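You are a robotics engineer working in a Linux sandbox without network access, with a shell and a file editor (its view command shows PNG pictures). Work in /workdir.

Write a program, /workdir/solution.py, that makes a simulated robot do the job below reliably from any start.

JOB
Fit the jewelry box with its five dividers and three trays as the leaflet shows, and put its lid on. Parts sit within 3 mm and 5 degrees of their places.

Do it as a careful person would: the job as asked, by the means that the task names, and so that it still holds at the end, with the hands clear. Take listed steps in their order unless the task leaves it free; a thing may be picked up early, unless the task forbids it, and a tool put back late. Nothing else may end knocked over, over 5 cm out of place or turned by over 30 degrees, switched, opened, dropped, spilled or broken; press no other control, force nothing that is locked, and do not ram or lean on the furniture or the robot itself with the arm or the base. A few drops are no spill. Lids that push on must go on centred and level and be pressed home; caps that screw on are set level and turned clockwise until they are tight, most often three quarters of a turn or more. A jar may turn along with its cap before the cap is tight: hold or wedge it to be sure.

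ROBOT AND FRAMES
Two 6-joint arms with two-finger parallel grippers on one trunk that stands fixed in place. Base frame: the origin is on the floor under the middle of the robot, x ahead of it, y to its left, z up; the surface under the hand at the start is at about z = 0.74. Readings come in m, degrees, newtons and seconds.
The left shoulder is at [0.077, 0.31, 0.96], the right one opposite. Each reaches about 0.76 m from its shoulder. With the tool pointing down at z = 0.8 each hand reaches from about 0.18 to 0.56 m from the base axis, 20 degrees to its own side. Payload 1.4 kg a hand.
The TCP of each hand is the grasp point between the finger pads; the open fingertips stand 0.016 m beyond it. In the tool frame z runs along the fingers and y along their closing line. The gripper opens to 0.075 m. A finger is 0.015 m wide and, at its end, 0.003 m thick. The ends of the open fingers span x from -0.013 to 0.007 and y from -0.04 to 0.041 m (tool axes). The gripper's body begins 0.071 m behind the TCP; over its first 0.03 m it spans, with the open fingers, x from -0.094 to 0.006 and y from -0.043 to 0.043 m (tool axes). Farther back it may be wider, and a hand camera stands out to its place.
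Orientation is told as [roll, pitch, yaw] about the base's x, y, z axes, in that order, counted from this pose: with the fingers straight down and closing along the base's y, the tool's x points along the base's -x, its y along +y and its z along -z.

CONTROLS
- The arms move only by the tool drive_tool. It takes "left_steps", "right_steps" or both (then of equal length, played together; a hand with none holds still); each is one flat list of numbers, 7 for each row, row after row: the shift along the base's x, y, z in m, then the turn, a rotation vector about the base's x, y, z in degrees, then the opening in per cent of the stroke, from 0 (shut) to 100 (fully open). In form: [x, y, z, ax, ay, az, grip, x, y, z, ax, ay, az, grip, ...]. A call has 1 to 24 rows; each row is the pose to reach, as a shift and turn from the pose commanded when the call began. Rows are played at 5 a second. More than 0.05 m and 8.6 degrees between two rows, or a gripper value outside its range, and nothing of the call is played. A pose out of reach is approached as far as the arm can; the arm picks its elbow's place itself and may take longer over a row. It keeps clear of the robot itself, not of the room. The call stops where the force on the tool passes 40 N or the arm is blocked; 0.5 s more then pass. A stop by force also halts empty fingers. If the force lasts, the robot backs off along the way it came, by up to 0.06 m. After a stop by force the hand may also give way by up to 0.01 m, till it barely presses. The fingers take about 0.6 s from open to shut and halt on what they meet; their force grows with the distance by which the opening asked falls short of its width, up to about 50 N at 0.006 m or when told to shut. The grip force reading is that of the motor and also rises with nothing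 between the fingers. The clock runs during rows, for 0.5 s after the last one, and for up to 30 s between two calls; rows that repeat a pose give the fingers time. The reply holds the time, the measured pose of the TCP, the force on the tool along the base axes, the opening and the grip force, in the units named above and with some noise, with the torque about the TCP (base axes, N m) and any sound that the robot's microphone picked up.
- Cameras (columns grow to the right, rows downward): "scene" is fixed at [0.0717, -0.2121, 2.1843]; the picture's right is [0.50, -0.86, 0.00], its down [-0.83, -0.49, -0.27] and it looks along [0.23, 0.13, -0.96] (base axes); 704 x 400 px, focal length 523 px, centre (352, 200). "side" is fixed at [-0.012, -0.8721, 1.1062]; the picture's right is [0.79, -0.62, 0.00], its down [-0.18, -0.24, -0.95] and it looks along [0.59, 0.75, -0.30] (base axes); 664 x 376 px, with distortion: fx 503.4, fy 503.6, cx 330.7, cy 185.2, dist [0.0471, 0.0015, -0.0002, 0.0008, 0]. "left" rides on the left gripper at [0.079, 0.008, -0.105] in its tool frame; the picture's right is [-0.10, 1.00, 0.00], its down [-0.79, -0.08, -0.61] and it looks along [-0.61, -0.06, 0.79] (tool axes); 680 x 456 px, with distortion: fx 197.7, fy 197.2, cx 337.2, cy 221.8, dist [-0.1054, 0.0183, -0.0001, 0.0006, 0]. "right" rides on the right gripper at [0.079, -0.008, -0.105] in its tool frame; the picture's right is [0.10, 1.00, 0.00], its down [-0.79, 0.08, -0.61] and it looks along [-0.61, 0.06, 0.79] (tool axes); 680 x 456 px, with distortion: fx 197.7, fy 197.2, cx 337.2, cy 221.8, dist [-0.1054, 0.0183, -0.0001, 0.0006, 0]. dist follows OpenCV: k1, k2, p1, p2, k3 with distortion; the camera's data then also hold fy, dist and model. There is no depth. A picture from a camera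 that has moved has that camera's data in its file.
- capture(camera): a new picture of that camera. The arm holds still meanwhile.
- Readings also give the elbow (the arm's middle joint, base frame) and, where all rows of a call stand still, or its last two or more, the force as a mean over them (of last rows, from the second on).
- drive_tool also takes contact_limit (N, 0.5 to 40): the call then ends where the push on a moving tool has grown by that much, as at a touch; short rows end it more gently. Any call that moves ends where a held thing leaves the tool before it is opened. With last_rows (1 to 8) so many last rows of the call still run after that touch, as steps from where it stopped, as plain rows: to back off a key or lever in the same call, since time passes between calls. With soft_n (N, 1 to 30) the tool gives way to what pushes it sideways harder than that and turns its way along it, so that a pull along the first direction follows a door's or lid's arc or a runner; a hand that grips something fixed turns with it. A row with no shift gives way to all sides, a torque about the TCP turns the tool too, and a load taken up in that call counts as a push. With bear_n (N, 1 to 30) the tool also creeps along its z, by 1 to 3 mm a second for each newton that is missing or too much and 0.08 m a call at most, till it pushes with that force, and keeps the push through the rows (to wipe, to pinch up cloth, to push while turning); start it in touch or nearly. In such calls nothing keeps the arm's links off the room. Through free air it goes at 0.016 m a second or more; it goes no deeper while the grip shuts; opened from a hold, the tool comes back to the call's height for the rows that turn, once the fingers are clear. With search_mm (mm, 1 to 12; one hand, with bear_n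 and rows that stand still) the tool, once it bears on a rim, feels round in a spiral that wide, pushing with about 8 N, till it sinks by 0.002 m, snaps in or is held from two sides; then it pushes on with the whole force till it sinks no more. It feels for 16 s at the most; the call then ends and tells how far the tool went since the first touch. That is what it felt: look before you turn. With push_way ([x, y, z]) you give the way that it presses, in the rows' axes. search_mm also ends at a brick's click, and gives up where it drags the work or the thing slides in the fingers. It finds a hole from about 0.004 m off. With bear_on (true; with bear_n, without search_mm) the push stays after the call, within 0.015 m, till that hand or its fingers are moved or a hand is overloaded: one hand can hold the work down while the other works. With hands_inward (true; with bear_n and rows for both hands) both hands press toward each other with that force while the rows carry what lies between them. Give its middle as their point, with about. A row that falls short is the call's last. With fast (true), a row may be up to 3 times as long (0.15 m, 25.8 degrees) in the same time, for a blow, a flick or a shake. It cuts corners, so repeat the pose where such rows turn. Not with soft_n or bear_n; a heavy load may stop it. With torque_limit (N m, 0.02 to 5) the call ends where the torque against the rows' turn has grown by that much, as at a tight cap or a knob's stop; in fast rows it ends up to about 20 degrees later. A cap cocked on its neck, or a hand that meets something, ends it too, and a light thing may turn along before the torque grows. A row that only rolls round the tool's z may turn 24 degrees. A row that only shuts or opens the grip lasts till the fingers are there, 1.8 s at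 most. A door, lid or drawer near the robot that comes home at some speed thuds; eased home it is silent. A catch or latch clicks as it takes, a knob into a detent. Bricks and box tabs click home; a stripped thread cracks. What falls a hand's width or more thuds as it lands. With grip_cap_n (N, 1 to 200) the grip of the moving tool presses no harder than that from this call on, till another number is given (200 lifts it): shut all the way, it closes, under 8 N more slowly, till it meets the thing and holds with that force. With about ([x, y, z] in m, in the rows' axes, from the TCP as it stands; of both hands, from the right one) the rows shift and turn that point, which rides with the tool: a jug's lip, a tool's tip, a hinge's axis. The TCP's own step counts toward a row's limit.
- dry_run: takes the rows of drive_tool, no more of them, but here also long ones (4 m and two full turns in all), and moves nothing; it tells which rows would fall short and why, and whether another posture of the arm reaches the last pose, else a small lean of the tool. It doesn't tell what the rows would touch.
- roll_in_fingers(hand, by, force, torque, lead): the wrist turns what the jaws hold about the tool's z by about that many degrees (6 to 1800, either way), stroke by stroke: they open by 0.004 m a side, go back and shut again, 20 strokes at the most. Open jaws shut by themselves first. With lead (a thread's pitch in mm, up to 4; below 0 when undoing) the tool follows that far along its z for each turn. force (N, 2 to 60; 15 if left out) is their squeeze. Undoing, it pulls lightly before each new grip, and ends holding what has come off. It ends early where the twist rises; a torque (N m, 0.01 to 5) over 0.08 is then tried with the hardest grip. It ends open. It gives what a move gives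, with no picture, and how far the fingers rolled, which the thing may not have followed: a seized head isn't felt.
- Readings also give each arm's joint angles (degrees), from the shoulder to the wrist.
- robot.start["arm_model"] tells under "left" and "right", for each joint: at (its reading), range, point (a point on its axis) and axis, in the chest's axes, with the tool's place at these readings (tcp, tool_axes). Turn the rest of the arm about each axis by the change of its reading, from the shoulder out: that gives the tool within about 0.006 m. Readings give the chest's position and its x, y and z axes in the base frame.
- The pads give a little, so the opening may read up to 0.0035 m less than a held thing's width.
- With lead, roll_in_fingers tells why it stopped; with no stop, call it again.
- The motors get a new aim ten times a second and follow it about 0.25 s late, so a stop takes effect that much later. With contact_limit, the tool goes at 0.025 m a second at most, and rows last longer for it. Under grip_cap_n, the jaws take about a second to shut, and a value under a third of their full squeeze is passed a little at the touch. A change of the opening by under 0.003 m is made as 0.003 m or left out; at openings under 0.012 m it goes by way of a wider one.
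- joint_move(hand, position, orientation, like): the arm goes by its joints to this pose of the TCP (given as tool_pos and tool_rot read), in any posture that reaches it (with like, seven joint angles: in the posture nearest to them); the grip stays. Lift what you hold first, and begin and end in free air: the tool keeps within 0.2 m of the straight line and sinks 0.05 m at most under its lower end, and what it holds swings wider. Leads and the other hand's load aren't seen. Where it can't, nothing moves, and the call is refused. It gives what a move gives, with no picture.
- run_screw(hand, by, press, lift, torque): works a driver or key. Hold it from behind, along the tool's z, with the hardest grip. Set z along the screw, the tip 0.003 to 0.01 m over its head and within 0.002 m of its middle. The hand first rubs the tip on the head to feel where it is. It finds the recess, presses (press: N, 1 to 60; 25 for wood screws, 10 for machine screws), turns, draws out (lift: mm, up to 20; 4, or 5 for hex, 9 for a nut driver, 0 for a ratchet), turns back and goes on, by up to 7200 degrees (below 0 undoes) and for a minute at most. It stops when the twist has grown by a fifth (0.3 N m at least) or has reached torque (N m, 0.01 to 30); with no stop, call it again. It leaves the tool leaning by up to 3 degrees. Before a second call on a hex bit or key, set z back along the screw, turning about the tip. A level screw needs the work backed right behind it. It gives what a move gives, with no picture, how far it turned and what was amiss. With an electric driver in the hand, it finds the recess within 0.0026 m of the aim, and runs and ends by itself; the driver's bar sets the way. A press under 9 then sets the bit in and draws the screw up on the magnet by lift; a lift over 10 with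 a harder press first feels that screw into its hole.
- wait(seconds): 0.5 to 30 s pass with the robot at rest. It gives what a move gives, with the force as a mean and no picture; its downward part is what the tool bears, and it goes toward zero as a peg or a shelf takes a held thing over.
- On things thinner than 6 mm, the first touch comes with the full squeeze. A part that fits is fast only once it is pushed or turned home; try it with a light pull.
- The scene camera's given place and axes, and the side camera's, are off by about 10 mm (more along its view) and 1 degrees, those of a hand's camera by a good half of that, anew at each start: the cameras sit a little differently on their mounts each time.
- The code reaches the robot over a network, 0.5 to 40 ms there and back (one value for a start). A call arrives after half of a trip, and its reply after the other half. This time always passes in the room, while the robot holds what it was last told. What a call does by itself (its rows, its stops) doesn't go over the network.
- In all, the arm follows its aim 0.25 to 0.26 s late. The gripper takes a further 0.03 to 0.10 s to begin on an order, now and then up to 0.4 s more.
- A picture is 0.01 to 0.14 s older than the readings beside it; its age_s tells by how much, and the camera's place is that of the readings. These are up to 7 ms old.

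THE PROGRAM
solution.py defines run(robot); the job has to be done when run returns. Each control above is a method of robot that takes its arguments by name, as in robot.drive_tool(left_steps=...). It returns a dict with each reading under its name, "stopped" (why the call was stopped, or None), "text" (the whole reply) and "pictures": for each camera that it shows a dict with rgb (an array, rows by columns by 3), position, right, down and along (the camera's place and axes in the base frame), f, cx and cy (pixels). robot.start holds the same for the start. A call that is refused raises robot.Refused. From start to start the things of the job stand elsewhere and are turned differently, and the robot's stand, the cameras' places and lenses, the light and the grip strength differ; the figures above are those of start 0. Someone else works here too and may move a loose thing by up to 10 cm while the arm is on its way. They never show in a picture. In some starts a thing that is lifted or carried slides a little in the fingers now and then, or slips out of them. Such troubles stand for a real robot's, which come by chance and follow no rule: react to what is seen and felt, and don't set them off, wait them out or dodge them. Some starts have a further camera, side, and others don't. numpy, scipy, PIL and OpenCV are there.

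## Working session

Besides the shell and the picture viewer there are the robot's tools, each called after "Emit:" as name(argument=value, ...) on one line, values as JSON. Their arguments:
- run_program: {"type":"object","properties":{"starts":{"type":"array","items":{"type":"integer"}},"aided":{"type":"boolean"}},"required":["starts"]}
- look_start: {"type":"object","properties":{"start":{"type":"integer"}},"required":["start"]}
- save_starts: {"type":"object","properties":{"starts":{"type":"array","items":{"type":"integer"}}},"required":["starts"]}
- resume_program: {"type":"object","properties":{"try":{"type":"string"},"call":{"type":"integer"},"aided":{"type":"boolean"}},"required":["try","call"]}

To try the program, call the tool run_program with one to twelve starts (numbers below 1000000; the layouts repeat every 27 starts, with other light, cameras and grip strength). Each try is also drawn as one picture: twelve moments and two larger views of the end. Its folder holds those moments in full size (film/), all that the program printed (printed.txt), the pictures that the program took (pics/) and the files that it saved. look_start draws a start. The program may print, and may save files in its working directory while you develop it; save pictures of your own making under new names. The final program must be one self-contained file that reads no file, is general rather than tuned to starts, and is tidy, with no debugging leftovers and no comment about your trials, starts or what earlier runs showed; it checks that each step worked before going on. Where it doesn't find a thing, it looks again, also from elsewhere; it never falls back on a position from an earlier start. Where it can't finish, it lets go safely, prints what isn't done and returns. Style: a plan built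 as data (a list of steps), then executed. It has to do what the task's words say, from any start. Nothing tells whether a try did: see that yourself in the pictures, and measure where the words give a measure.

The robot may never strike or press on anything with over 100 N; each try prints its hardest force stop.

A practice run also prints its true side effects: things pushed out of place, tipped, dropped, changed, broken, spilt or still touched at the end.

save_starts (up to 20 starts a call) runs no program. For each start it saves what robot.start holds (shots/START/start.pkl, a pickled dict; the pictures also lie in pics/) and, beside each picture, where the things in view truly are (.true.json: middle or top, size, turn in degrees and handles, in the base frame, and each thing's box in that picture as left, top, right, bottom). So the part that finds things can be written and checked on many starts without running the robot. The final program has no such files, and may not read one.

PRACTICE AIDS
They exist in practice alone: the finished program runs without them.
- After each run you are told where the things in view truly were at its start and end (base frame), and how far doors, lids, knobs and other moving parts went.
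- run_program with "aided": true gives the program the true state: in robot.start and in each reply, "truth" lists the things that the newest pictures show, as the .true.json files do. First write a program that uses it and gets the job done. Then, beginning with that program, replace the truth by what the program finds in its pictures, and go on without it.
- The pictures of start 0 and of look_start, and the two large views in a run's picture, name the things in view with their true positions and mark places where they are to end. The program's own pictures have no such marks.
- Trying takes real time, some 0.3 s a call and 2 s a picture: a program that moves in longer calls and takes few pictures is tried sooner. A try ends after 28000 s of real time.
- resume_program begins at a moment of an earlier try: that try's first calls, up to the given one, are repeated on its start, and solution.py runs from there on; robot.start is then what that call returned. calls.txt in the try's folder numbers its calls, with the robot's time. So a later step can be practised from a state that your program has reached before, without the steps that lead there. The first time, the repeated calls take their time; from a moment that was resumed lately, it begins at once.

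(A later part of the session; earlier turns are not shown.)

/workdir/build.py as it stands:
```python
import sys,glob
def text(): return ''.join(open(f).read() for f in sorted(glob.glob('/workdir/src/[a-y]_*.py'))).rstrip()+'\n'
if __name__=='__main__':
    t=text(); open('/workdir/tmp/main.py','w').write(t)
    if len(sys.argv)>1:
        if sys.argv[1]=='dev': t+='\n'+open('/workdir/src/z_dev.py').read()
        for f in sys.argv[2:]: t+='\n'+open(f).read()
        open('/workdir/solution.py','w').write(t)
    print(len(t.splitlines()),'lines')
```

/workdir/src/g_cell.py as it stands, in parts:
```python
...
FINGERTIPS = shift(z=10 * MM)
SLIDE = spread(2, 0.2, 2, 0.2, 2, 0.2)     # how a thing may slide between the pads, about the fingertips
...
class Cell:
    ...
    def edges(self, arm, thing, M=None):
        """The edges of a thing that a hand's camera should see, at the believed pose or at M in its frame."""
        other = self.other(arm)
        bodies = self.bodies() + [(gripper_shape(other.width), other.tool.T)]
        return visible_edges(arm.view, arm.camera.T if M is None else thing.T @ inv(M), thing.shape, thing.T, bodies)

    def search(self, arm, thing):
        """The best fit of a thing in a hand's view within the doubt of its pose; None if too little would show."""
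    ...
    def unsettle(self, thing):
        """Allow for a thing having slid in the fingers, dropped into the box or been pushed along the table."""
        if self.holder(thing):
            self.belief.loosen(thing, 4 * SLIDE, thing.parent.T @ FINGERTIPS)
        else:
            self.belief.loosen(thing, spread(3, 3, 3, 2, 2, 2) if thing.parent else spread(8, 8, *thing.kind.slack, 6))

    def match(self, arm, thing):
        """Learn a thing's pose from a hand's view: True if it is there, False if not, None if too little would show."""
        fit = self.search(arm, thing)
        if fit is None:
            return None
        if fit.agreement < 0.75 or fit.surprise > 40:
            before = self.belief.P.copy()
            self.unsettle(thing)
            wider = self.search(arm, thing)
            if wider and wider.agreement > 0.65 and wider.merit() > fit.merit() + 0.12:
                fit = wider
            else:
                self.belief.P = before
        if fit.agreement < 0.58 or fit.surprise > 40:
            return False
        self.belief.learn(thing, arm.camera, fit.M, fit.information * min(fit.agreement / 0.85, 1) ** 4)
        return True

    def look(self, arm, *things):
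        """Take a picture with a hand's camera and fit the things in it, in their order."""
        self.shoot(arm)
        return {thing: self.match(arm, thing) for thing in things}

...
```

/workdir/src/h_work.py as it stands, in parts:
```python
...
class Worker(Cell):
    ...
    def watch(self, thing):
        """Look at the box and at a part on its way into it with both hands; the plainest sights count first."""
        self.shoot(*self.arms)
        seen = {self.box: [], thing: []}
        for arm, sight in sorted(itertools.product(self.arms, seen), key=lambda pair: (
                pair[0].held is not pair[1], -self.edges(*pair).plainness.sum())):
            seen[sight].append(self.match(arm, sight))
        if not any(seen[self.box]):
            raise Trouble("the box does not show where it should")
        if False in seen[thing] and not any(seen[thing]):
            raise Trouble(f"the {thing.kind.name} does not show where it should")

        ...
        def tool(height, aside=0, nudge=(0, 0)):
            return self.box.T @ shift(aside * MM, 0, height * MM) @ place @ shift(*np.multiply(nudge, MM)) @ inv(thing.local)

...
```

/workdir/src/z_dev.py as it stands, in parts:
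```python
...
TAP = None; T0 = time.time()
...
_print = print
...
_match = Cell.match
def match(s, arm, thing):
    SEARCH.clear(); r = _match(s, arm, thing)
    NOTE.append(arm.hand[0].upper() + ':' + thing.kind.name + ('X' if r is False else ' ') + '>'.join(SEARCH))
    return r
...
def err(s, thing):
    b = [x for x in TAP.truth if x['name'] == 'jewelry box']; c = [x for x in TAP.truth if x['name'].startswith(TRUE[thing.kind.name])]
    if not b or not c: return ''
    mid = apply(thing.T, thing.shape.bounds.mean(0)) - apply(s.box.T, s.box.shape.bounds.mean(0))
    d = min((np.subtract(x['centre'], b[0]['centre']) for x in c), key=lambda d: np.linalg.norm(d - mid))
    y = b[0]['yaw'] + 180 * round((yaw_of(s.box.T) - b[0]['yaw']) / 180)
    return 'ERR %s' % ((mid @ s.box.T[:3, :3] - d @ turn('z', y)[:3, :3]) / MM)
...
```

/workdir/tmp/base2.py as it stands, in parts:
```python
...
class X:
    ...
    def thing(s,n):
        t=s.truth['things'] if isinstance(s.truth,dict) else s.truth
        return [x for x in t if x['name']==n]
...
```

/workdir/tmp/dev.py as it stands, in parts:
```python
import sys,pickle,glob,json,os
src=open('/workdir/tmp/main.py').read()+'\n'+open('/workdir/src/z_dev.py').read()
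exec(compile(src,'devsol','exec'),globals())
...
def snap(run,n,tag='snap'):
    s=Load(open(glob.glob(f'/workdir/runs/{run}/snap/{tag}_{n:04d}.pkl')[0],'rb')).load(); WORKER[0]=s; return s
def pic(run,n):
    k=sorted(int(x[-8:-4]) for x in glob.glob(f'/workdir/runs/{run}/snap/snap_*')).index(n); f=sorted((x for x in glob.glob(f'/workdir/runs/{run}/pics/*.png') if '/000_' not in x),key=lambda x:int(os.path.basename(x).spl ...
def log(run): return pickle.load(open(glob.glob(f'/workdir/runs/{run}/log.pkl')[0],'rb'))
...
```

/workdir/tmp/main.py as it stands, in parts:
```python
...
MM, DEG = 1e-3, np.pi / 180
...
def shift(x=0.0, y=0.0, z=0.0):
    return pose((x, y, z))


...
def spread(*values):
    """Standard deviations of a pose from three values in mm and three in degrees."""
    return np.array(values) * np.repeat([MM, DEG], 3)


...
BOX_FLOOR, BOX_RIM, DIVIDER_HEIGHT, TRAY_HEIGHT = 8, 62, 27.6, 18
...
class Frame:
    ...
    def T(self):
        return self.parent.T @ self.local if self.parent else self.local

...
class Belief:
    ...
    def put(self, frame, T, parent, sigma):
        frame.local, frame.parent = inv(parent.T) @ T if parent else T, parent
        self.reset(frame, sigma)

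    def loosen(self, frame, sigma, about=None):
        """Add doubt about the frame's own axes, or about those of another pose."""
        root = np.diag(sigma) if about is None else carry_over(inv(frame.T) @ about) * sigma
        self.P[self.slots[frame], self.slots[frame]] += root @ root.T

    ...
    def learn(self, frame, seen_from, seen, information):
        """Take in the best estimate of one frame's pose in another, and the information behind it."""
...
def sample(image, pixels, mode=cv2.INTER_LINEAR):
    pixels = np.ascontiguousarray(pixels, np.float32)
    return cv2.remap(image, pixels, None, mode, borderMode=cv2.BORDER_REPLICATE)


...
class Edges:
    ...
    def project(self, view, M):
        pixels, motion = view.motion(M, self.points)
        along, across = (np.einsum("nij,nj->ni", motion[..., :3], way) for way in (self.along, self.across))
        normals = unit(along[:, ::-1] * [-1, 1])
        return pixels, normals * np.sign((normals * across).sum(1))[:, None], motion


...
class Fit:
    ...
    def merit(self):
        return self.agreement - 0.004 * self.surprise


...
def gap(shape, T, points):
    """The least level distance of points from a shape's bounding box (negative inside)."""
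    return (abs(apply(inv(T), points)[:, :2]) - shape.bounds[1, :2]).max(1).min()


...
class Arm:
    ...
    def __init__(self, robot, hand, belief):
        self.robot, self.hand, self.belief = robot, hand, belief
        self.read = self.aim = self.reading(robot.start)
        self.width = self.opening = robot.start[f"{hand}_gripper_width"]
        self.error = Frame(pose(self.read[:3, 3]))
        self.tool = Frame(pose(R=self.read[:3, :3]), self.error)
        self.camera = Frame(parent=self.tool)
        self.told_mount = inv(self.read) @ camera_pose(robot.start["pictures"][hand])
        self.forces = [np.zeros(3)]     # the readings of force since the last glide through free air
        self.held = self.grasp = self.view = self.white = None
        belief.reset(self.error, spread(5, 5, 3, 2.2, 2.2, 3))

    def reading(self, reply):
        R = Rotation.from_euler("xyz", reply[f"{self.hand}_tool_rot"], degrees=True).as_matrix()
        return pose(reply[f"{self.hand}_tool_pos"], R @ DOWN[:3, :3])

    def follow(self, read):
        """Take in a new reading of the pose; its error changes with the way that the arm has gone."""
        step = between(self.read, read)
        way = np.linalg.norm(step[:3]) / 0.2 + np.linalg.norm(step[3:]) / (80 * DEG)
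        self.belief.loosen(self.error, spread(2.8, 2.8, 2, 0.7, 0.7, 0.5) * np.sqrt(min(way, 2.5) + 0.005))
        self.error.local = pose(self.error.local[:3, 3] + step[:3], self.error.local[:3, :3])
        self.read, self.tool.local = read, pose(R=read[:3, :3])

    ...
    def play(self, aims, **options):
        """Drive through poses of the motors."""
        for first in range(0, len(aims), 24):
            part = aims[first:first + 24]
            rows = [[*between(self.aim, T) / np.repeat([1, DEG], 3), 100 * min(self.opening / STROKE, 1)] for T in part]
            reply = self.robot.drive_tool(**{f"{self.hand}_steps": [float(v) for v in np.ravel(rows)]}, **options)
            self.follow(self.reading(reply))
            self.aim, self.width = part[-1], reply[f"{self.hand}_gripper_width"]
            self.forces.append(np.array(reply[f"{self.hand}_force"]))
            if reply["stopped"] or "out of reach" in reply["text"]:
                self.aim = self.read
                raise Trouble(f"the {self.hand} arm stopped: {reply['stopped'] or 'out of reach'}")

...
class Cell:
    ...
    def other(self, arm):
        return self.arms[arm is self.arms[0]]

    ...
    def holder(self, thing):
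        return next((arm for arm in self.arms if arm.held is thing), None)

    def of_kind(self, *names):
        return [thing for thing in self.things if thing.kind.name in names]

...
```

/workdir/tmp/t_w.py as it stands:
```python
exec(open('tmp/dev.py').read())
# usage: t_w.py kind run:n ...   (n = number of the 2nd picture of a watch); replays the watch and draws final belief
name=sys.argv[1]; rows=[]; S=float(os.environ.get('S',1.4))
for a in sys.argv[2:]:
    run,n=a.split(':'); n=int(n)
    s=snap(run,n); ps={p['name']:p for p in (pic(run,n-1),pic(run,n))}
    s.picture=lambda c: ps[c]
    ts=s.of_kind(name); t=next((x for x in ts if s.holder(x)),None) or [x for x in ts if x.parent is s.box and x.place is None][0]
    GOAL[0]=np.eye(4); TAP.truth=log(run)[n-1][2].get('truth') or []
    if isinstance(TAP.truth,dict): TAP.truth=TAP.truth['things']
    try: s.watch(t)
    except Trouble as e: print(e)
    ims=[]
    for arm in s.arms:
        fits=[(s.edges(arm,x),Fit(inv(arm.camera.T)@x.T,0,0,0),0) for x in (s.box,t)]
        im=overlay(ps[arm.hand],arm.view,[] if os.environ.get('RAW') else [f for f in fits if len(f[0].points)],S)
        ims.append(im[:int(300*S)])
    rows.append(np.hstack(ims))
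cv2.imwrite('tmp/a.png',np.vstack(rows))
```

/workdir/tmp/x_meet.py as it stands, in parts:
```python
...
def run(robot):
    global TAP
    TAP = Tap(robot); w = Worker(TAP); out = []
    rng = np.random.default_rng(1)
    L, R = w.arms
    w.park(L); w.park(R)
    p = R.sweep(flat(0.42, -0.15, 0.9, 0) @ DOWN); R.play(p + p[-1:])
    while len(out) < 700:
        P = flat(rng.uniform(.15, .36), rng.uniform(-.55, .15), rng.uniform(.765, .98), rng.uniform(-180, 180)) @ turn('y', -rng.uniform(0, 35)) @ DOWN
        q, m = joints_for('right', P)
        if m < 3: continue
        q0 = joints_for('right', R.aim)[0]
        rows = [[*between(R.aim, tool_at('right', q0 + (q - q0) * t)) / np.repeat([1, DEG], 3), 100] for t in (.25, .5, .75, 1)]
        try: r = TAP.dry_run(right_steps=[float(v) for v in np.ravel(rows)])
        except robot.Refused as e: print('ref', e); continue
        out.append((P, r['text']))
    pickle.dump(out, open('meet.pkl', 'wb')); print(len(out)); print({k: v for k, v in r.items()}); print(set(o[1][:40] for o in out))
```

View /workdir/tmp/a.png

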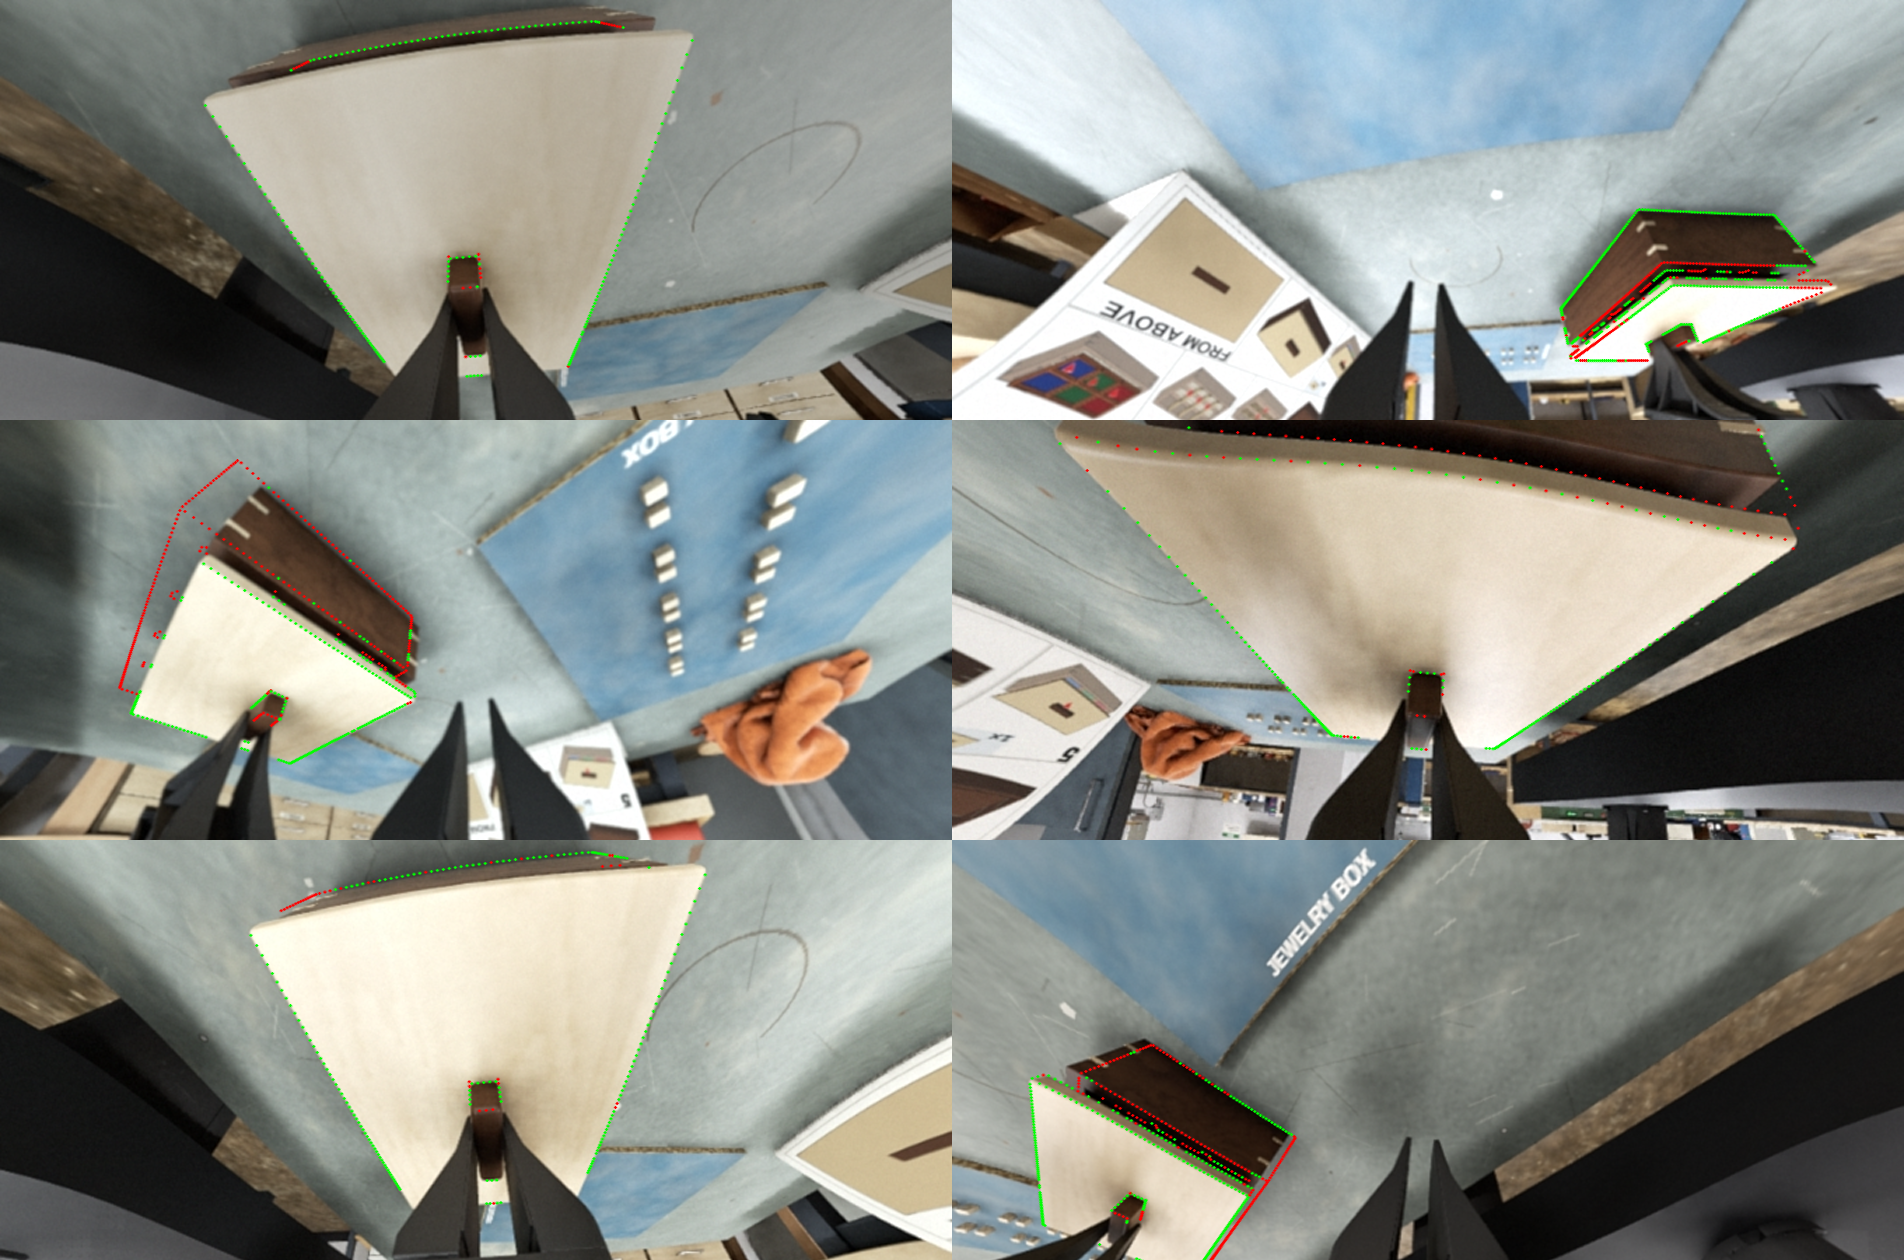

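```bash
cd /workdir && sel() { awk -F'#' -v lo=$2 -v hi=$3 '{split($2,a," "); if (a[1]>=lo && a[1]<=hi) print "#"$2}' runs/$1/say.txt | cut -c1-${4:-250}; }; sel 020_start13 425 545; echo; sel 020_start13 660 680; echo; sel 020_start8 520 570
```

```text
#430    lower True 6 -0.3,0.2,18.1|0.0 f0.7 ; 0.8,-0.1,16.9|-0.1 f0.7 ; 0.0,0.1,14.7|0.0 f0.8 ; 0.1,0.4,13.2|0.0 f0.8 ; 0.3,0.3,12.0|0.0 f0.6 ; -0.1,0.0,10.3|0.0 f1.2 F [-0.6 -0.5  1.2]
#438    lower False 6 0.2,-0.1,0.1|0.0 f4.0 ; 0.4,-0.2,-0.2|-0.1 f4.8 F [-2.3  1.   4.8]
#440 watch L:short - R:box 0.91/454/s0 L:box 0.88/433/s0 R:short - rel [-0.4  0.3  0.2 -0.1 -0.1  0. ] ERR [-0.5  0.6  0. ]
#445 watch R:box 0.89/522/s0 L:box 0.89/347/s2 L:short 1.00/65/s0 R:short - rel [-0.3  0.3  0.3 -0.  -0.1 -0.1] ERR [-0.4  0.6  0.1]
#445 truth [('long ', 0.7, 20.6, 22.0, 0), ('long ', 0.5, -21.4, 22.0, 0), ('short', 45.1, -0.6, 22.0, 0), ('short', 0.0, 0.0, 22.0, 0), ('short', -44.9, -0.3, 22.0, 0)]
#445 ==== put_in ('red', -59.5, 0, 0, (3, 0)) t=416 real=487
#445 approach red right pitch 10 roll 0 w 6.0 cost 0.0 [ 393.3 -450.9  744.9] 70
#447 look R:red 0.84/406/s15 R:blue 0.98/83/s4
#448 look R:red 0.90/443/s0 R:blue 0.98/130/s1
#450 look R:red 0.82/462/s1 R:blue 1.00/60/s0
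#460 look R:red 0.88/421/s1 R:blue 1.00/44/s0
#461 gripped w 4.7 miss [-1.2 -1.3  0.1  0.1  0.   0. ] err [-7.5 -9.7  0.  -0.1 -2.  -1.8]
#464 look R:red 0.93/402/s0
#464 hold [ 1.3 -0.1  0.4  0.1 -0.2 -0.3] w 4.7
#466 look L:box 0.90/404/s3
#470 watch R:red 0.90/416/s0 L:box 0.90/365/s1 R:box 0.85/178/s4 L:red 0.90/109/s1 rel [-11.7  -2.   53.6  -0.6   1.9   0.9] ERR [ 0.3 -0.1  0.6]
#478 watch R:red 0.88/414/s0 L:box 0.94/343/s0 R:box 0.77/180/s1 L:red 0.55/96/s0>0.73/90/s0 rel [ 3.3 -0.1 35.3  0.7 -1.2 -0. ] ERR [-0.3  0.4  0.3]
#482 watch R:red 0.89/413/s1 L:box 0.94/340/s0 R:box 0.78/179/s1 L:red 0.69/94/s0>0.73/91/s0 rel [ 4.1  0.3 30.9  0.1  0.3 -0.2] ERR [-0.2  0.8 -0.1]
#491    lower True 9 1.8,0.5,28.8|-0.1 f-0.7 ; 2.5,0.0,28.4|-0.0 f0.2 ; 2.5,-0.2,25.8|-0.0 f-1.0 ; 2.1,0.2,25.0|0.1 f-0.8 ; 2.4,0.6,24.5|-0.0 f2.3 ; 3.4,-0.4,22.6|0.1 f1.1 ; 3.4,-0.3,19.0|0.1 f-0.4 F [-2.  -2.1 -0.4]
#493 watch R:red 0.86/369/s1 L:box 0.97/358/s0 R:box 0.78/213/s0 L:red 0.58/55/s0>0.74/53/s0 rel [ 2.2  0.6 19.3 -0.2  2.4 -0. ] ERR [-0.6  0.3 -0.8]
#496    lower True 3 -0.5,-1.1,17.7|0.1 f-0.1 ; -0.5,-1.1,16.0|0.2 f-0.2 ; -0.4,-0.9,14.6|0.3 f-0.6 F [-3.9 -2.9 -0.6]
#504    lower False 5 0.4,-0.2,0.6|-0.1 f1.9 ; 0.6,0.1,0.1|-0.1 f6.9 F [-0.1  0.2  6.9]
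#506 watch R:red 0.89/410/s3 L:box 0.96/361/s0 R:box 0.90/263/s0 L:red 0.36/32/s0>0.84/33/s3 rel [ 3.   0.8 13.7 -0.  -6.8  0. ] ERR [-0.1 -0.3 12.7]
#506    wiggle
#507    lower True 0  F [ 0.7 -0.3  6.7]
#507    lower False 0  F [ 0.7 -0.3  6.7]
#507    lower False 0  F [ 0.7 -0.3  6.7]
#509 watch R:red 0.57/368/s17>0.90/401/s3 L:box 0.96/361/s0 R:box 0.88/264/s1 L:red 0.18/30/s1>0.80/32/s3 rel [ 3.3  0.7 13.   0.1 -7.2 -0.4] ERR [ 1.1 -0.2 11.9]
#510    wiggle
#512    lower True 1 5.4,0.7,14.1|-0.4 f-1.2 F [ 2.2  3.1 -1.2]
#514    lower False 2 5.0,0.3,12.6|-0.2 f2.3 ; 5.1,-0.3,11.8|0.0 f8.2 F [0.8 0.8 8.2]
#514    lower False 0  F [0.8 0.8 8.2]
#516 watch R:red 0.63/360/s13>0.90/378/s3 L:box 0.94/358/s0 R:box 0.88/265/s3 L:red 0.30/33/s0>0.69/41/s4 rel [14.8  0.1  4.7 -0.3 -8.   0. ] ERR [10.6 -0.2  3.6]
#516    wiggle
#517    lower True 0  F [-3.2 -3.1  4.5]
#517    lower False 0  F [-3.2 -3.1  4.5]
#519 watch R:red 0.42/352/s1>0.90/410/s3 L:box 0.95/362/s0 R:box 0.82/272/s1 L:red 0.35/32/s0>0.74/37/s3 rel [ 4.3  0.7 13.8 -0.1 -2.1  0.2] ERR [ 2.2 -0.4 12.8]
#520    wiggle
#523    lower True 2 2.2,0.7,16.2|0.5 f0.4 ; 2.8,1.0,14.6|0.3 f2.3 F [1.9 1.1 2.3]
#524    lower False 1 2.2,-0.3,13.7|0.2 f7.2 F [2.  0.1 7.2]
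#524    lower False 0  F [2.  0.1 7.2]
#526 watch R:red 0.57/383/s9>0.89/392/s3 L:box 0.96/361/s1 R:box 0.84/273/s0 L:red 0.39/31/s0>0.68/35/s3 rel [ 3.5  0.2 13.6 -0.  -3.3  0.3] ERR [ 2.9 -0.4 12.6]
#526    wiggle
#527    lower True 0  F [-2.3 -3.9  4.1]
#528    lower False 1 3.3,0.7,11.5|-0.1 f10.4 F [-0.7 -1.5 10.4]
#528    lower False 0  F [-0.7 -1.5 10.4]
#530 watch R:red 0.55/372/s8>0.88/397/s3 L:box 0.94/363/s0 R:box 0.86/273/s5 L:red 0.28/29/s0>0.75/34/s4 rel [ 3.8  0.6 13.  -0.2 -5.  -0. ] ERR [ 3.2 -1.  11.9]
#531    wiggle
#532    lower True 0  F [-1.4 -1.3 -0.1]
#533    lower False 1 1.7,-0.6,13.6|0.0 f6.5 F [ 1.1 -0.4  6.5]
#533    lower False 0  F [ 1.1 -0.4  6.5]
#535 watch R:red 0.55/389/s11>0.90/408/s3 L:box 0.94/364/s4 R:box 0.88/276/s2 L:red 0.23/30/s0>0.83/30/s1 rel [-2.4 -0.3  2.2  0.6  8.9  0. ] ERR [-1.3  1.   0.1]
#535    wiggle
#536    lower True 0  F [-3.2 -3.9  4.2]
#536    lower False 0  F [-3.2 -3.9  4.2]
#538 watch R:red 0.93/400/s4 L:box 0.95/360/s0 R:box 0.82/280/s3 L:red 0.53/32/s0>0.79/33/s0 rel [-3.2  0.   2.8  0.4  8.6 -0.3] ERR [-1.9  0.4  0.7]
#539    wiggle
#540 PRINT put the red tray on the left: the red does not go down
#545 survey box(390,-0,-103) board(533,280,85) board(520,-312,89) green(615,-170,7) blue(453,-336,90) lid(668,-382,-1)
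#545 ==== put_in ('red', -59.5, 0, 0, (3, 0)) t=543 real=654

#660    lower True 3 4.7,-0.4,18.5|-0.0 f0.2 ; 3.6,-0.7,16.3|0.1 f-0.1 ; 2.4,-0.2,15.4|0.1 f0.5 F [-0.5 -1.   0. ]
#669    lower False 6 -0.2,0.1,0.0|-0.1 f3.9 ; -0.1,0.3,-0.4|-0.0 f5.9 F [-3.9 -3.   5.4]
#671 watch R:red 0.88/347/s0 L:box 0.95/414/s0 R:box 0.78/277/s0 L:red 0.49/44/s0>0.77/41/s0 rel [ 3.8  0.6  0.1 -0.1  1.2  0. ] ERR [ 5.4 -0.7  0.1]
#676 watch R:red 0.91/522/s10 L:box 0.93/447/s0 R:box 0.85/299/s9 L:red 0.68/105/s1>0.80/105/s1 rel [ 2.4 -0.9  1.6  1.5  0.7  1.1] ERR [ 3.9 -2.5  1.6]
#676 PRINT put the red tray on the left: the red does not sit in its place
#680 survey box(392,-0,-103) board(533,280,85) board(520,-312,89) green(615,-172,7) blue(453,-338,90) lid(668,-383,-1)
#680 ==== put_in ('red', -59.5, 0, 0, (3, 0)) t=734 real=965
#680 approach red left pitch 10 roll 0 w 6.0 cost 0.0 [404.3  55.4 777.6] 78

#520    lower True 5 6.0,-0.6,26.7|0.3 f-0.5 ; 4.2,0.3,25.8|0.3 f-0.2 ; 3.6,-0.1,23.5|0.2 f-0.5 ; 2.2,0.5,22.8|0.0 f-1.1 ; 3.2,-0.4,20.8|-0.0 f-0.9 F [ 2.6  3.7 -0.6]
#522 watch R:red 0.84/279/s8 L:box 0.96/366/s0 R:box 0.77/224/s2 L:red 0.55/49/s1>0.79/62/s0 rel [ 3.4 -0.8 19.8 -0.4 -0.8  0.2] ERR [1.9 0.2 1.8]
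#529    lower True 7 3.6,-1.4,18.4|0.1 f-1.1 ; 2.0,-0.3,19.2|0.1 f-1.1 ; 1.7,-0.7,18.9|0.2 f-1.7 ; 1.5,-1.1,18.7|0.2 f-0.8 ; 1.6,-0.7,17.2|0.1 f0.4 ; 1.4,-0.9,15.6|0.1 f-0.6 ; 1.4,-1.0,14.4|0.1 f0.4 F [-0.1 -1.4  0.7]
#537    lower False 6 1.4,-0.5,1.5|-0.3 f3.9 ; 1.8,-0.1,1.0|-0.3 f6.8 F [-1.6 -4.1  7.1]
#539 watch R:red 0.83/351/s8 L:box 0.95/375/s0 R:box 0.85/298/s4 L:red 0.84/38/s5 rel [ 1.6  0.8  2.7 -0.1  2.  -0. ] ERR [1.5 0.8 0.7]
#539    wiggle
#540    lower True 0  F [-0.1 -0.9  9.1]
#540    lower False 0  F [-0.1 -0.9  9.1]
#542 watch R:red 0.86/354/s7 L:box 0.95/377/s0 R:box 0.84/300/s3 L:red 0.35/34/s0>0.92/36/s3 rel [-0.3  0.7 13.6 -0.2  0.3  0.4] ERR [ 0.3  0.6 13.6]
#543    wiggle
#547    lower True 3 -2.6,2.7,17.2|0.3 f-0.8 ; -2.8,2.5,16.8|0.4 f-1.9 ; -2.7,1.4,15.4|0.2 f2.5 F [2.  2.1 2.8]
#549    lower False 2 -2.6,2.1,14.3|0.1 f0.6 ; -2.7,1.6,13.7|0.0 f9.3 F [0.7 0.5 9.6]
#549    lower False 0  F [0.7 0.5 9.6]
#551 watch R:red 0.51/380/s9>0.87/331/s3 L:box 0.96/365/s12 R:box 0.83/304/s3 L:red 0.29/35/s2>0.91/33/s3 rel [-0.6  0.3 12.5 -0.3 -2.5  0.2] ERR [-0.5  0.3 12.5]
#551    wiggle
#552    lower True 0  F [-3.1 -4.9  5. ]
#553    lower False 1 0.5,0.9,11.5|0.0 f13.6 F [ 0.5 -0.3 13.9]
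#553    lower False 0  F [ 0.5 -0.3 13.9]
#555 watch R:red 0.57/368/s14>0.87/294/s3 L:box 0.96/375/s1 R:box 0.84/300/s3 L:red 0.33/33/s4>0.88/34/s3 rel [-0.1  0.4 12.4 -0.2 -2.4  0.1] ERR [ 0.1  0.3 12.4]
#556    wiggle
#557    lower True 0  F [-2.6 -2.3  1.4]
#558    lower False 1 1.2,0.5,13.3|-0.0 f8.9 F [1.5 0.6 9.2]
#558    lower False 0  F [1.5 0.6 9.2]
#560 watch R:red 0.55/307/s1>0.86/339/s2 L:box 0.95/381/s0 R:box 0.84/305/s1 L:red 0.35/34/s1>0.79/34/s1 rel [ 2.6  0.3  1.8 -0.8  0.2  0.3] ERR [3.2 0.3 1.8]
#560    wiggle
#561    lower True 0  F [-2.2 -3.1  7.3]
#561    lower False 0  F [-2.2 -3.1  7.3]
#563 watch R:red 0.86/316/s4 L:box 0.96/368/s0 R:box 0.82/308/s2 L:red 0.82/33/s2 rel [ 1.1  0.9  0.8 -0.7 -0.7  0.5] ERR [1.5 1.  0.8]
#568 watch R:red 0.92/503/s3 L:box 0.95/389/s0 R:box 0.85/339/s5 L:red 0.64/48/s5>0.77/48/s1 rel [ 1.5  0.8  2.6 -0.6 -1.1  0.5] ERR [1.9 0.8 2.6]
#568 PRINT put the red tray on the left: the red does not sit in its place
```

```bash
cd /workdir && cat > tmp/replay.py <<'E'
exec(open('tmp/dev.py').read())
import re
# usage: replay.py kinds run ...  : replays every seat phase with the current watch()
def pics(run):
    ns=sorted(int(x[-8:-4]) for x in glob.glob(f'/workdir/runs/{run}/snap/snap_*'))
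    fs=sorted((x for x in glob.glob(f'/workdir/runs/{run}/pics/*.png') if '/000_' not in x),key=lambda x:int(os.path.basename(x).split('_')[0]))
    return dict(zip(ns,fs))
def load(f):
    d=json.load(open(f[:-3]+'json')); d['rgb']=cv2.imread(f)[...,::-1].copy(); return d
QUIET=not os.environ.get('V')
def say(*a):
    if not QUIET: _print('#%d'%TAP.n,*a)
def replay(run,names):
    L=log(run); P=pics(run); lines=open(f'runs/{run}/say.txt').read().splitlines()
    ev={}
    for l in lines:
        m=re.match(r'#(\d+) +(\w+|====)',l)
        if m: ev.setdefault(int(m[1]),[]).append(m[2])
    for f in sorted(glob.glob(f'runs/{run}/snap/seat_*')):
        n0=int(f[-8:-4]); s=snap(run,n0,'seat'); arm=next(a for a in s.arms if a.held); t=arm.held
        if t.kind.name not in names: continue
        if globals().get('PREP'): PREP(s)
        GOAL[0]=shift(z=(BOX_RIM-t.kind.ledges[0])*MM); errs=[]; first=True; lowered=False; n=n0; out=''
        while n<len(L):
            n+=1; TAP.n=n; name,k,r=L[n-1]; e=ev.get(n,[])
            if name=='drive_tool':
                a=s.arms['right_steps' in k]; rows=k[a.hand+'_steps']
                if a.held and rows[-1]>1:
                    s.belief.put(t,t.T,s.box,spread(0.8,0.8,1.2,1.5,0.8,0.7)); a.held=None; lowered=False
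                a.follow(a.reading(r)); a.width=r[a.hand+'_gripper_width']
                if 'lower' in e and a.held: lowered=True
            else:
                tr=r.get('truth') or []; TAP.truth=tr['things'] if isinstance(tr,dict) else tr
                if 'look' in e:
                    s.picture=lambda c: load(P[n]); s.look(s.arms[k['camera']=='right'],s.box)
                if 'watch' in e:
                    s.picture=lambda c: load(P[n-1 if c=='left' else n])
                    if first: s.belief.loosen(t,SLIDE,arm.tool.T@FINGERTIPS)
                    if lowered:
                        s.belief.loosen(t,SLIDE/3,arm.tool.T@FINGERTIPS); s.belief.loosen(s.box,spread(0.7,0.7,0,0,0,0.3))
                    first=lowered=False
                    try: s.watch(t)
                    except Trouble as x: out+=' T%d'%n
                    x=err(s,t)
                    if x: errs.append([float(v) for v in re.findall(r'-?\d+\.?\d*',x)])
            if set(e)&{'PRINT','truth','====','DROP','survey'}: break
        if errs:
            errs=np.array(errs); _print(run,n0,t.kind.name,arm.hand,len(errs),'mean',errs.mean(0),'max',abs(errs).max(0),'last',errs[-1],out,flush=True); ALL.append(errs)
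ALL=[]
if __name__=='__main__':
    for run in sys.argv[2:]: replay(run,sys.argv[1].split(','))
    A=np.concatenate(ALL); _print('rms %.2f %.2f %.2f'%tuple(np.sqrt((A**2).mean(0))),'mean',A.mean(0),'n',len(A))
E
python - <<'E'
import re
p='/workdir/src/g_cell.py'; s=open(p).read()
old=s[s.index('    def match(self, arm, thing):'):s.index('    def look(self, arm, *things):')]
new='''    def match(self, arm, thing, confirm=False):
        """Learn a thing's pose from a hand's view: True if it is there, False if not, None if too little would show.

        Where the fit is poor, the search is widened, unless the view is only to confirm a plainer one.
        """
        fit = self.search(arm, thing)
        if fit is None:
            return None
        if fit.agreement < 0.72 or fit.surprise > 20:
            if confirm:
                return None
            before = self.belief.P.copy()
            self.unsettle(thing)
            wider = self.search(arm, thing)
            if wider and wider.agreement > 0.65 and wider.merit() > fit.merit() + 0.12:
                fit = wider
            else:
                self.belief.P = before
        if fit.agreement < 0.58 or fit.surprise > 40:
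            return False
        self.belief.learn(thing, arm.camera, fit.M, fit.information * min(fit.agreement / 0.85, 1) ** 4)
        return True

'''
s=s.replace(old,new); open(p,'w').write(s)
p='/workdir/src/h_work.py'; s=open(p).read()
old=s[s.index('        seen = {self.box: [], thing: []}'):s.index('        if not any(seen[self.box]):')]
new='''        seen = {self.box: [], thing: []}
        for arm, sight in sorted(itertools.product(self.arms, seen), key=lambda pair: (
                pair[0].held is not pair[1], -self.edges(*pair).plainness.sum())):
            if not (sight is self.box and thing.kind.name == "lid" and gap(thing.shape, thing.T, arm.tool.T[None, :3, 3]) < 0):
                seen[sight].append(self.match(arm, sight, confirm=any(seen[sight])))
'''
s=s.replace(old,new); open(p,'w').write(s)
p='/workdir/src/z_dev.py'; s=open(p).read()
s=s.replace("def match(s, arm, thing):\n    SEARCH.clear(); r = _match(s, arm, thing)","def match(s, arm, thing, **k):\n    SEARCH.clear(); r = _match(s, arm, thing, **k)").replace("('X' if r is False else ' ')","('X' if r is False else ' ' if r else '?')")
open(p,'w').write(s)
E
python build.py; (python tmp/replay.py lid 020_start{1,4,8,10} > tmp/r1.txt 2>&1 &  python tmp/replay.py lid 020_start{13,22,25} > tmp/r2.txt 2>&1; wait); cat tmp/r1.txt tmp/r2.txt
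```

```text
1644 lines
020_start1 690 lid right 9 mean [ 0.5 -0.   0.4] max [1.4 1.5 0.9] last [ 0.4 -0.4  0.7] 
020_start4 766 lid left 9 mean [-0.6 -0.5  0.4] max [1.6 0.9 0.9] last [-0.3 -0.7  0.7] 
020_start8 825 lid left 15 mean [-1.   0.5  0.1] max [1.9 1.3 0.7] last [-0.9  0.3 -0.1] 
020_start10 713 lid right 9 mean [5.2 4.6 0.1] max [15.6 13.2  1.8] last [-0.7  0.7  0.8]  T725 T729
rms 4.20 3.51 0.59 mean [0.7 1.1 0.2] n 42
020_start13 928 lid left 6 mean [-1.  -0.1  0.5] max [1.3 0.4 0.8] last [-0.9 -0.4  0.3] 
020_start22 708 lid right 6 mean [-0.4 -0.7  1.5] max [1.2 1.7 1.9] last [-0.2 -0.2  1.6] 
020_start25 803 lid left 25 mean [2.3 1.4 2.3] max [3.8 2.7 3.3] last [3.4 1.8 2.8] 
020_start25 1020 lid left 6 mean [ 0.1 -0.8  1. ] max [0.5 1.5 1.4] last [ 0.4 -0.6  1.1] 
rms 1.90 1.32 1.94 mean [1.2 0.6 1.8] n 43
```

```bash
cd /workdir && V=1 python tmp/replay.py lid 020_start10 | cut -c1-220 | head -12; V=1 timeout 40 python -u tmp/replay.py lid 020_start25 | cut -c1-220 | head -8; python tmp/t_w.py lid 020_start10:718 020_start10:725 020_start25:823
```

```text
#715 look L:box 0.96/464/s6
#718 watch R:lid 0.79/251/s0 L:box 0.70/195/s1>0.70/196/s0 L:lid?0.93/281/s25 rel [   8.8   -5.1   22.4    2.9   -2.1 -179.5] ERR [15.9 13.4  0.4]
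#725 watch R:lid 0.82/247/s2 L:boxX0.46/267/s0>0.47/267/s0 L:lid?0.95/287/s22 rel [  18.1   12.4   11.6    4.2    1.2 -179.4] ERR [15.3 13.2 -1.4]
#729 watch R:lid 0.64/249/s1>0.75/248/s0 L:boxX0.46/266/s0>0.46/267/s0 L:lid?0.91/245/s20 rel [  15.3   14.1    9.3    3.5    1.9 -179.4] ERR [15.6 12.8 -1.8]
#741 watch R:lid 0.84/247/s0 L:box 0.90/142/s4 L:lid 0.94/254/s18 rel [ -4.4  -8.9   5.5  -0.6  -0.2 179.8] ERR [0.4 0.2 0.5]
#749 watch R:lid 0.86/219/s2 L:lid 0.92/291/s4 L:box 0.81/138/s0 rel [  -5.    -4.9   14.9    1.6   -0.5 -179.8] ERR [0.6 0.3 0.9]
#755 watch R:lid 0.82/250/s1 L:lid 0.95/297/s0 L:box 0.78/137/s0 rel [ -1.1  -1.4   8.6  -1.    0.4 179.7] ERR [0.7 0.7 0.6]
#769 watch R:lid 0.87/221/s1 L:lid 0.95/291/s1 L:box 0.93/88/s0 rel [ -0.5   0.7   0.7  -0.5   0.1 180. ] ERR [0.4 0.7 0.7]
#772 watch R:lid 0.83/248/s1 L:lid 0.95/293/s1 L:box 0.97/88/s0 rel [ -0.8   0.6   0.7  -0.4   0.2 180. ] ERR [-0.8  0.7  0.7]
#777 watch L:lid 0.95/346/s0 R:lid 0.95/207/s1 L:box 0.94/88/s0 rel [  -0.7    0.7    0.8    0.4   -0.1 -180. ] ERR [-0.8  0.7  0.8]
020_start10 713 lid right 9 mean [5.3 4.7 0.2] max [15.9 13.4  1.8] last [-0.8  0.7  0.8]  T725 T729
rms 9.02 7.60 0.97 mean [5.3 4.7 0.2] n 9
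#806 look R:box 0.99/136/s0
#809 watch L:lid 0.89/149/s0 R:box 0.84/336/s1 R:lid 0.95/312/s2 rel [  -1.6   -6.8   28.5   -1.1   -2.3 -179.8] ERR [ 0.5 -0.9  1.5]
#818 watch L:lid 0.88/150/s0 R:box 0.78/323/s1 R:lid 0.80/295/s1 rel [  2.2   1.5  14.3  -1.6  -0.8 180. ] ERR [1.1 0.2 1.3]
#823 watch L:lid 0.88/150/s0 R:box 0.79/257/s0 R:lid 0.96/245/s1 rel [   3.2    2.9   10.     1.7    1.1 -179.8] ERR [1.3 0.4 2. ]
#832 watch L:lid 0.86/149/s1 R:box 0.86/205/s0 R:lid 0.97/282/s1 rel [   4.4    4.4    6.8    1.     1.4 -180. ] ERR [1.9 0.5 1.8]
#842 watch L:lid 0.88/150/s0 R:box 0.77/332/s0 R:lid 0.97/299/s0 rel [  4.7   3.9  16.6  -1.   -1.5 179.8] ERR [2.  1.1 1.6]
#847 watch L:lid 0.89/150/s0 R:box 0.81/258/s0 R:lid 0.94/243/s0 rel [  5.7   4.1  12.4  -0.8  -1.  179.8] ERR [2.  1.1 2.4]
#858 watch L:lid 0.89/149/s0 R:box 0.98/151/s0 R:lid 0.96/231/s1 rel [  6.2   3.2   6.6   0.1  -0.2 179.9] ERR [1.5 1.1 1.6]
#0 watch R:lid 0.80/251/s0 L:box 0.70/195/s1>0.70/196/s0 L:lid?0.93/281/s25 rel [   8.7   -5.1   79.4    2.9   -2.1 -179.5] ERR [15.9 13.4  0.4]
#0 watch R:lid 0.80/250/s2 L:lid 0.94/277/s5 L:box 0.66/182/s0>0.66/182/s0 rel [  3.2  -0.7  70.6  -1.1   0.6 179.9] ERR [1.  0.4 0.6]
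#0 watch L:lid 0.88/151/s0 R:box 0.79/258/s0 R:lid 0.95/240/s1 rel [ -1.5  -1.2  65.2  -0.3  -0.2 180. ] ERR [-3.1 -3.6  0.2]
```

View /workdir/tmp/a.png

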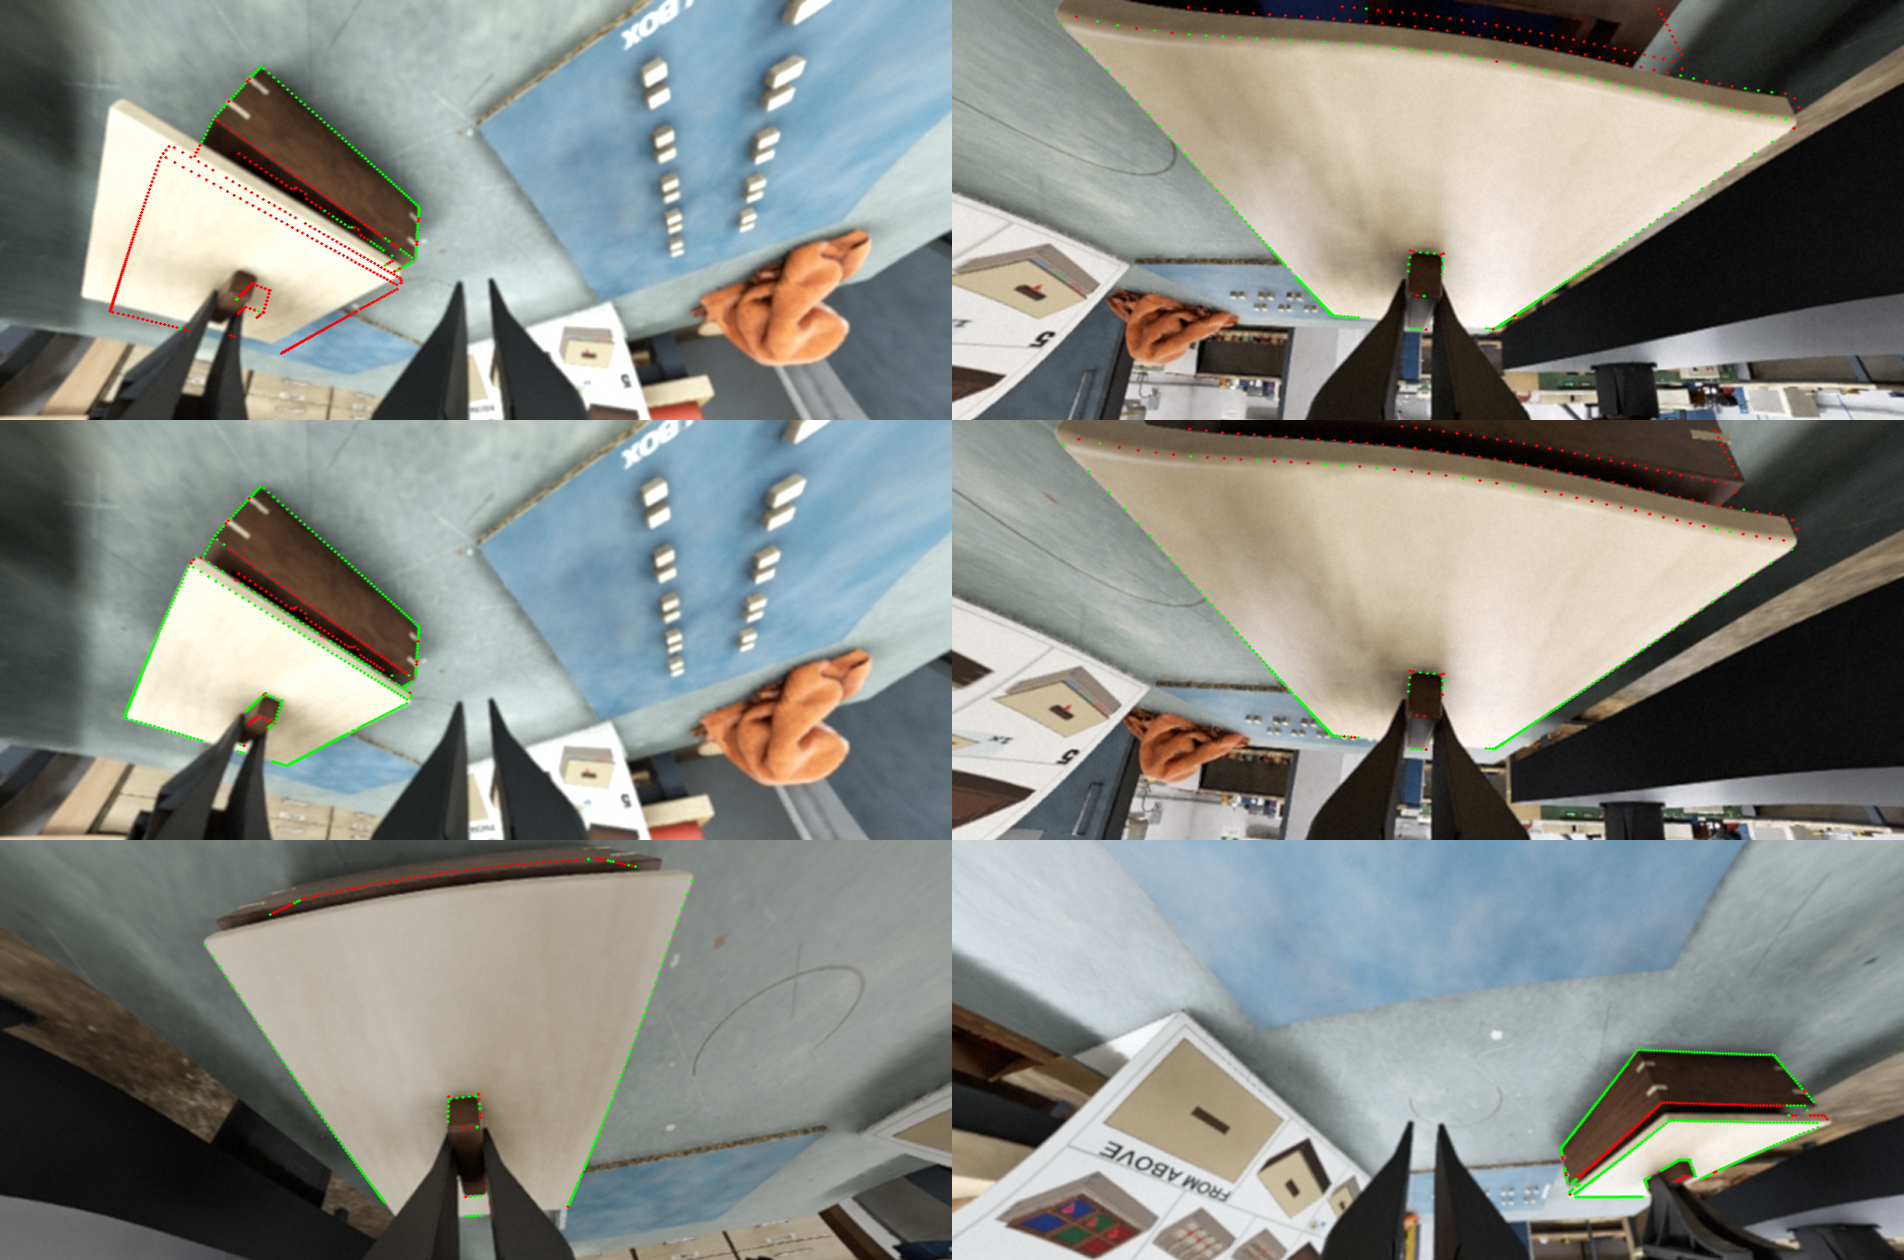

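```bash
cd /workdir && python - <<'E'
p='/workdir/src/h_work.py'; s=open(p).read()
old=s[s.index('        seen = {self.box: [], thing: []}'):s.index('        if not any(seen[self.box]):')]
new='''        seen = {self.box: [], thing: []}
        sizes = {(arm, sight): self.edges(arm, sight).plainness.sum() for arm in self.arms for sight in seen}
        for arm, sight in sorted(sizes, key=lambda pair: (pair[0].held is not pair[1], -sizes[pair])):
            if sight is self.box and thing.kind.name == "lid" and gap(thing.shape, thing.T, arm.tool.T[None, :3, 3]) < 0:
                continue
            minor = any(seen[sight]) and sizes[arm, sight] < 0.5 * sizes[self.other(arm), sight]
            seen[sight].append(self.match(arm, sight, confirm=minor))
'''
s=s.replace(old,new); open(p,'w').write(s)
E
python build.py; cat > tmp/t_prof.py <<'E'
exec(open('tmp/dev.py').read())
for a in sys.argv[1:]:
    run,n=a.split(':'); n=int(n)
    s=snap(run,n); ps={p['name']:p for p in (pic(run,n-1),pic(run,n))}
    s.picture=lambda c: ps[c]; t=s.of_kind('lid')[0]; GOAL[0]=np.eye(4); say=lambda *a:None
    s.watch(t); w=s.other(s.holder(t)); f=s.search(w,t); e=s.edges(w,t,f.M); px,nr,_=e.project(w.view,f.M)
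    top=(abs(e.points[:,2]-12.8*MM)<.6*MM)&(abs(e.points[:,:2]).max(1)>0.06)
    g=ps[w.hand]['rgb'].astype(np.float32)[...,1]; st=np.arange(-4,4.1,.5)
    nr=nr*np.sign(e.contrast[:,:1])
    prof=sample(g,px[top][:,None]+st[:,None]*nr[top][:,None],cv2.INTER_CUBIC)
    far=e.plainness[top]<0.5
    _print(a,'dist %.0f'%(np.linalg.norm(f.M[:3,3])/MM),np.median(prof[far],0).round(0),far.sum())
E
python tmp/t_prof.py 020_start25:823 020_start22:726 020_start1:711 020_start4:786 020_start8:847 020_start10:755 020_start13:948
```

```text
1646 lines
020_start25:823 dist 402 [149. 175. 192. 194. 193. 194. 198. 204. 213. 225. 234. 238. 240. 240. 240. 240. 239.] 183
020_start22:726 dist 297 [142. 143. 142. 141. 138. 140. 148. 165. 189. 208. 218. 218. 216. 215. 213. 213. 214.] 90
020_start1:711 dist 296 [170. 170. 168. 168. 167. 167. 171. 189. 212. 230. 240. 243. 243. 241. 239. 238. 238.] 82
020_start4:786 dist 332 [121. 119. 117. 115. 112. 113. 126. 152. 181. 202. 212. 215. 215. 215. 214. 214. 214.] 68
020_start8:847 dist 341 [166. 166. 167. 166. 165. 165. 169. 181. 195. 210. 218. 226. 230. 232. 232. 232. 231.] 120
020_start10:755 dist 269 [154. 154. 154. 153. 153. 157. 168. 182. 201. 219. 234. 243. 249. 250. 251. 250. 249.] 157
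020_start13:948 dist 304 [123. 123. 123. 122. 120. 116. 120. 140. 169. 192. 203. 205. 204. 204. 204. 204. 205.] 156
```

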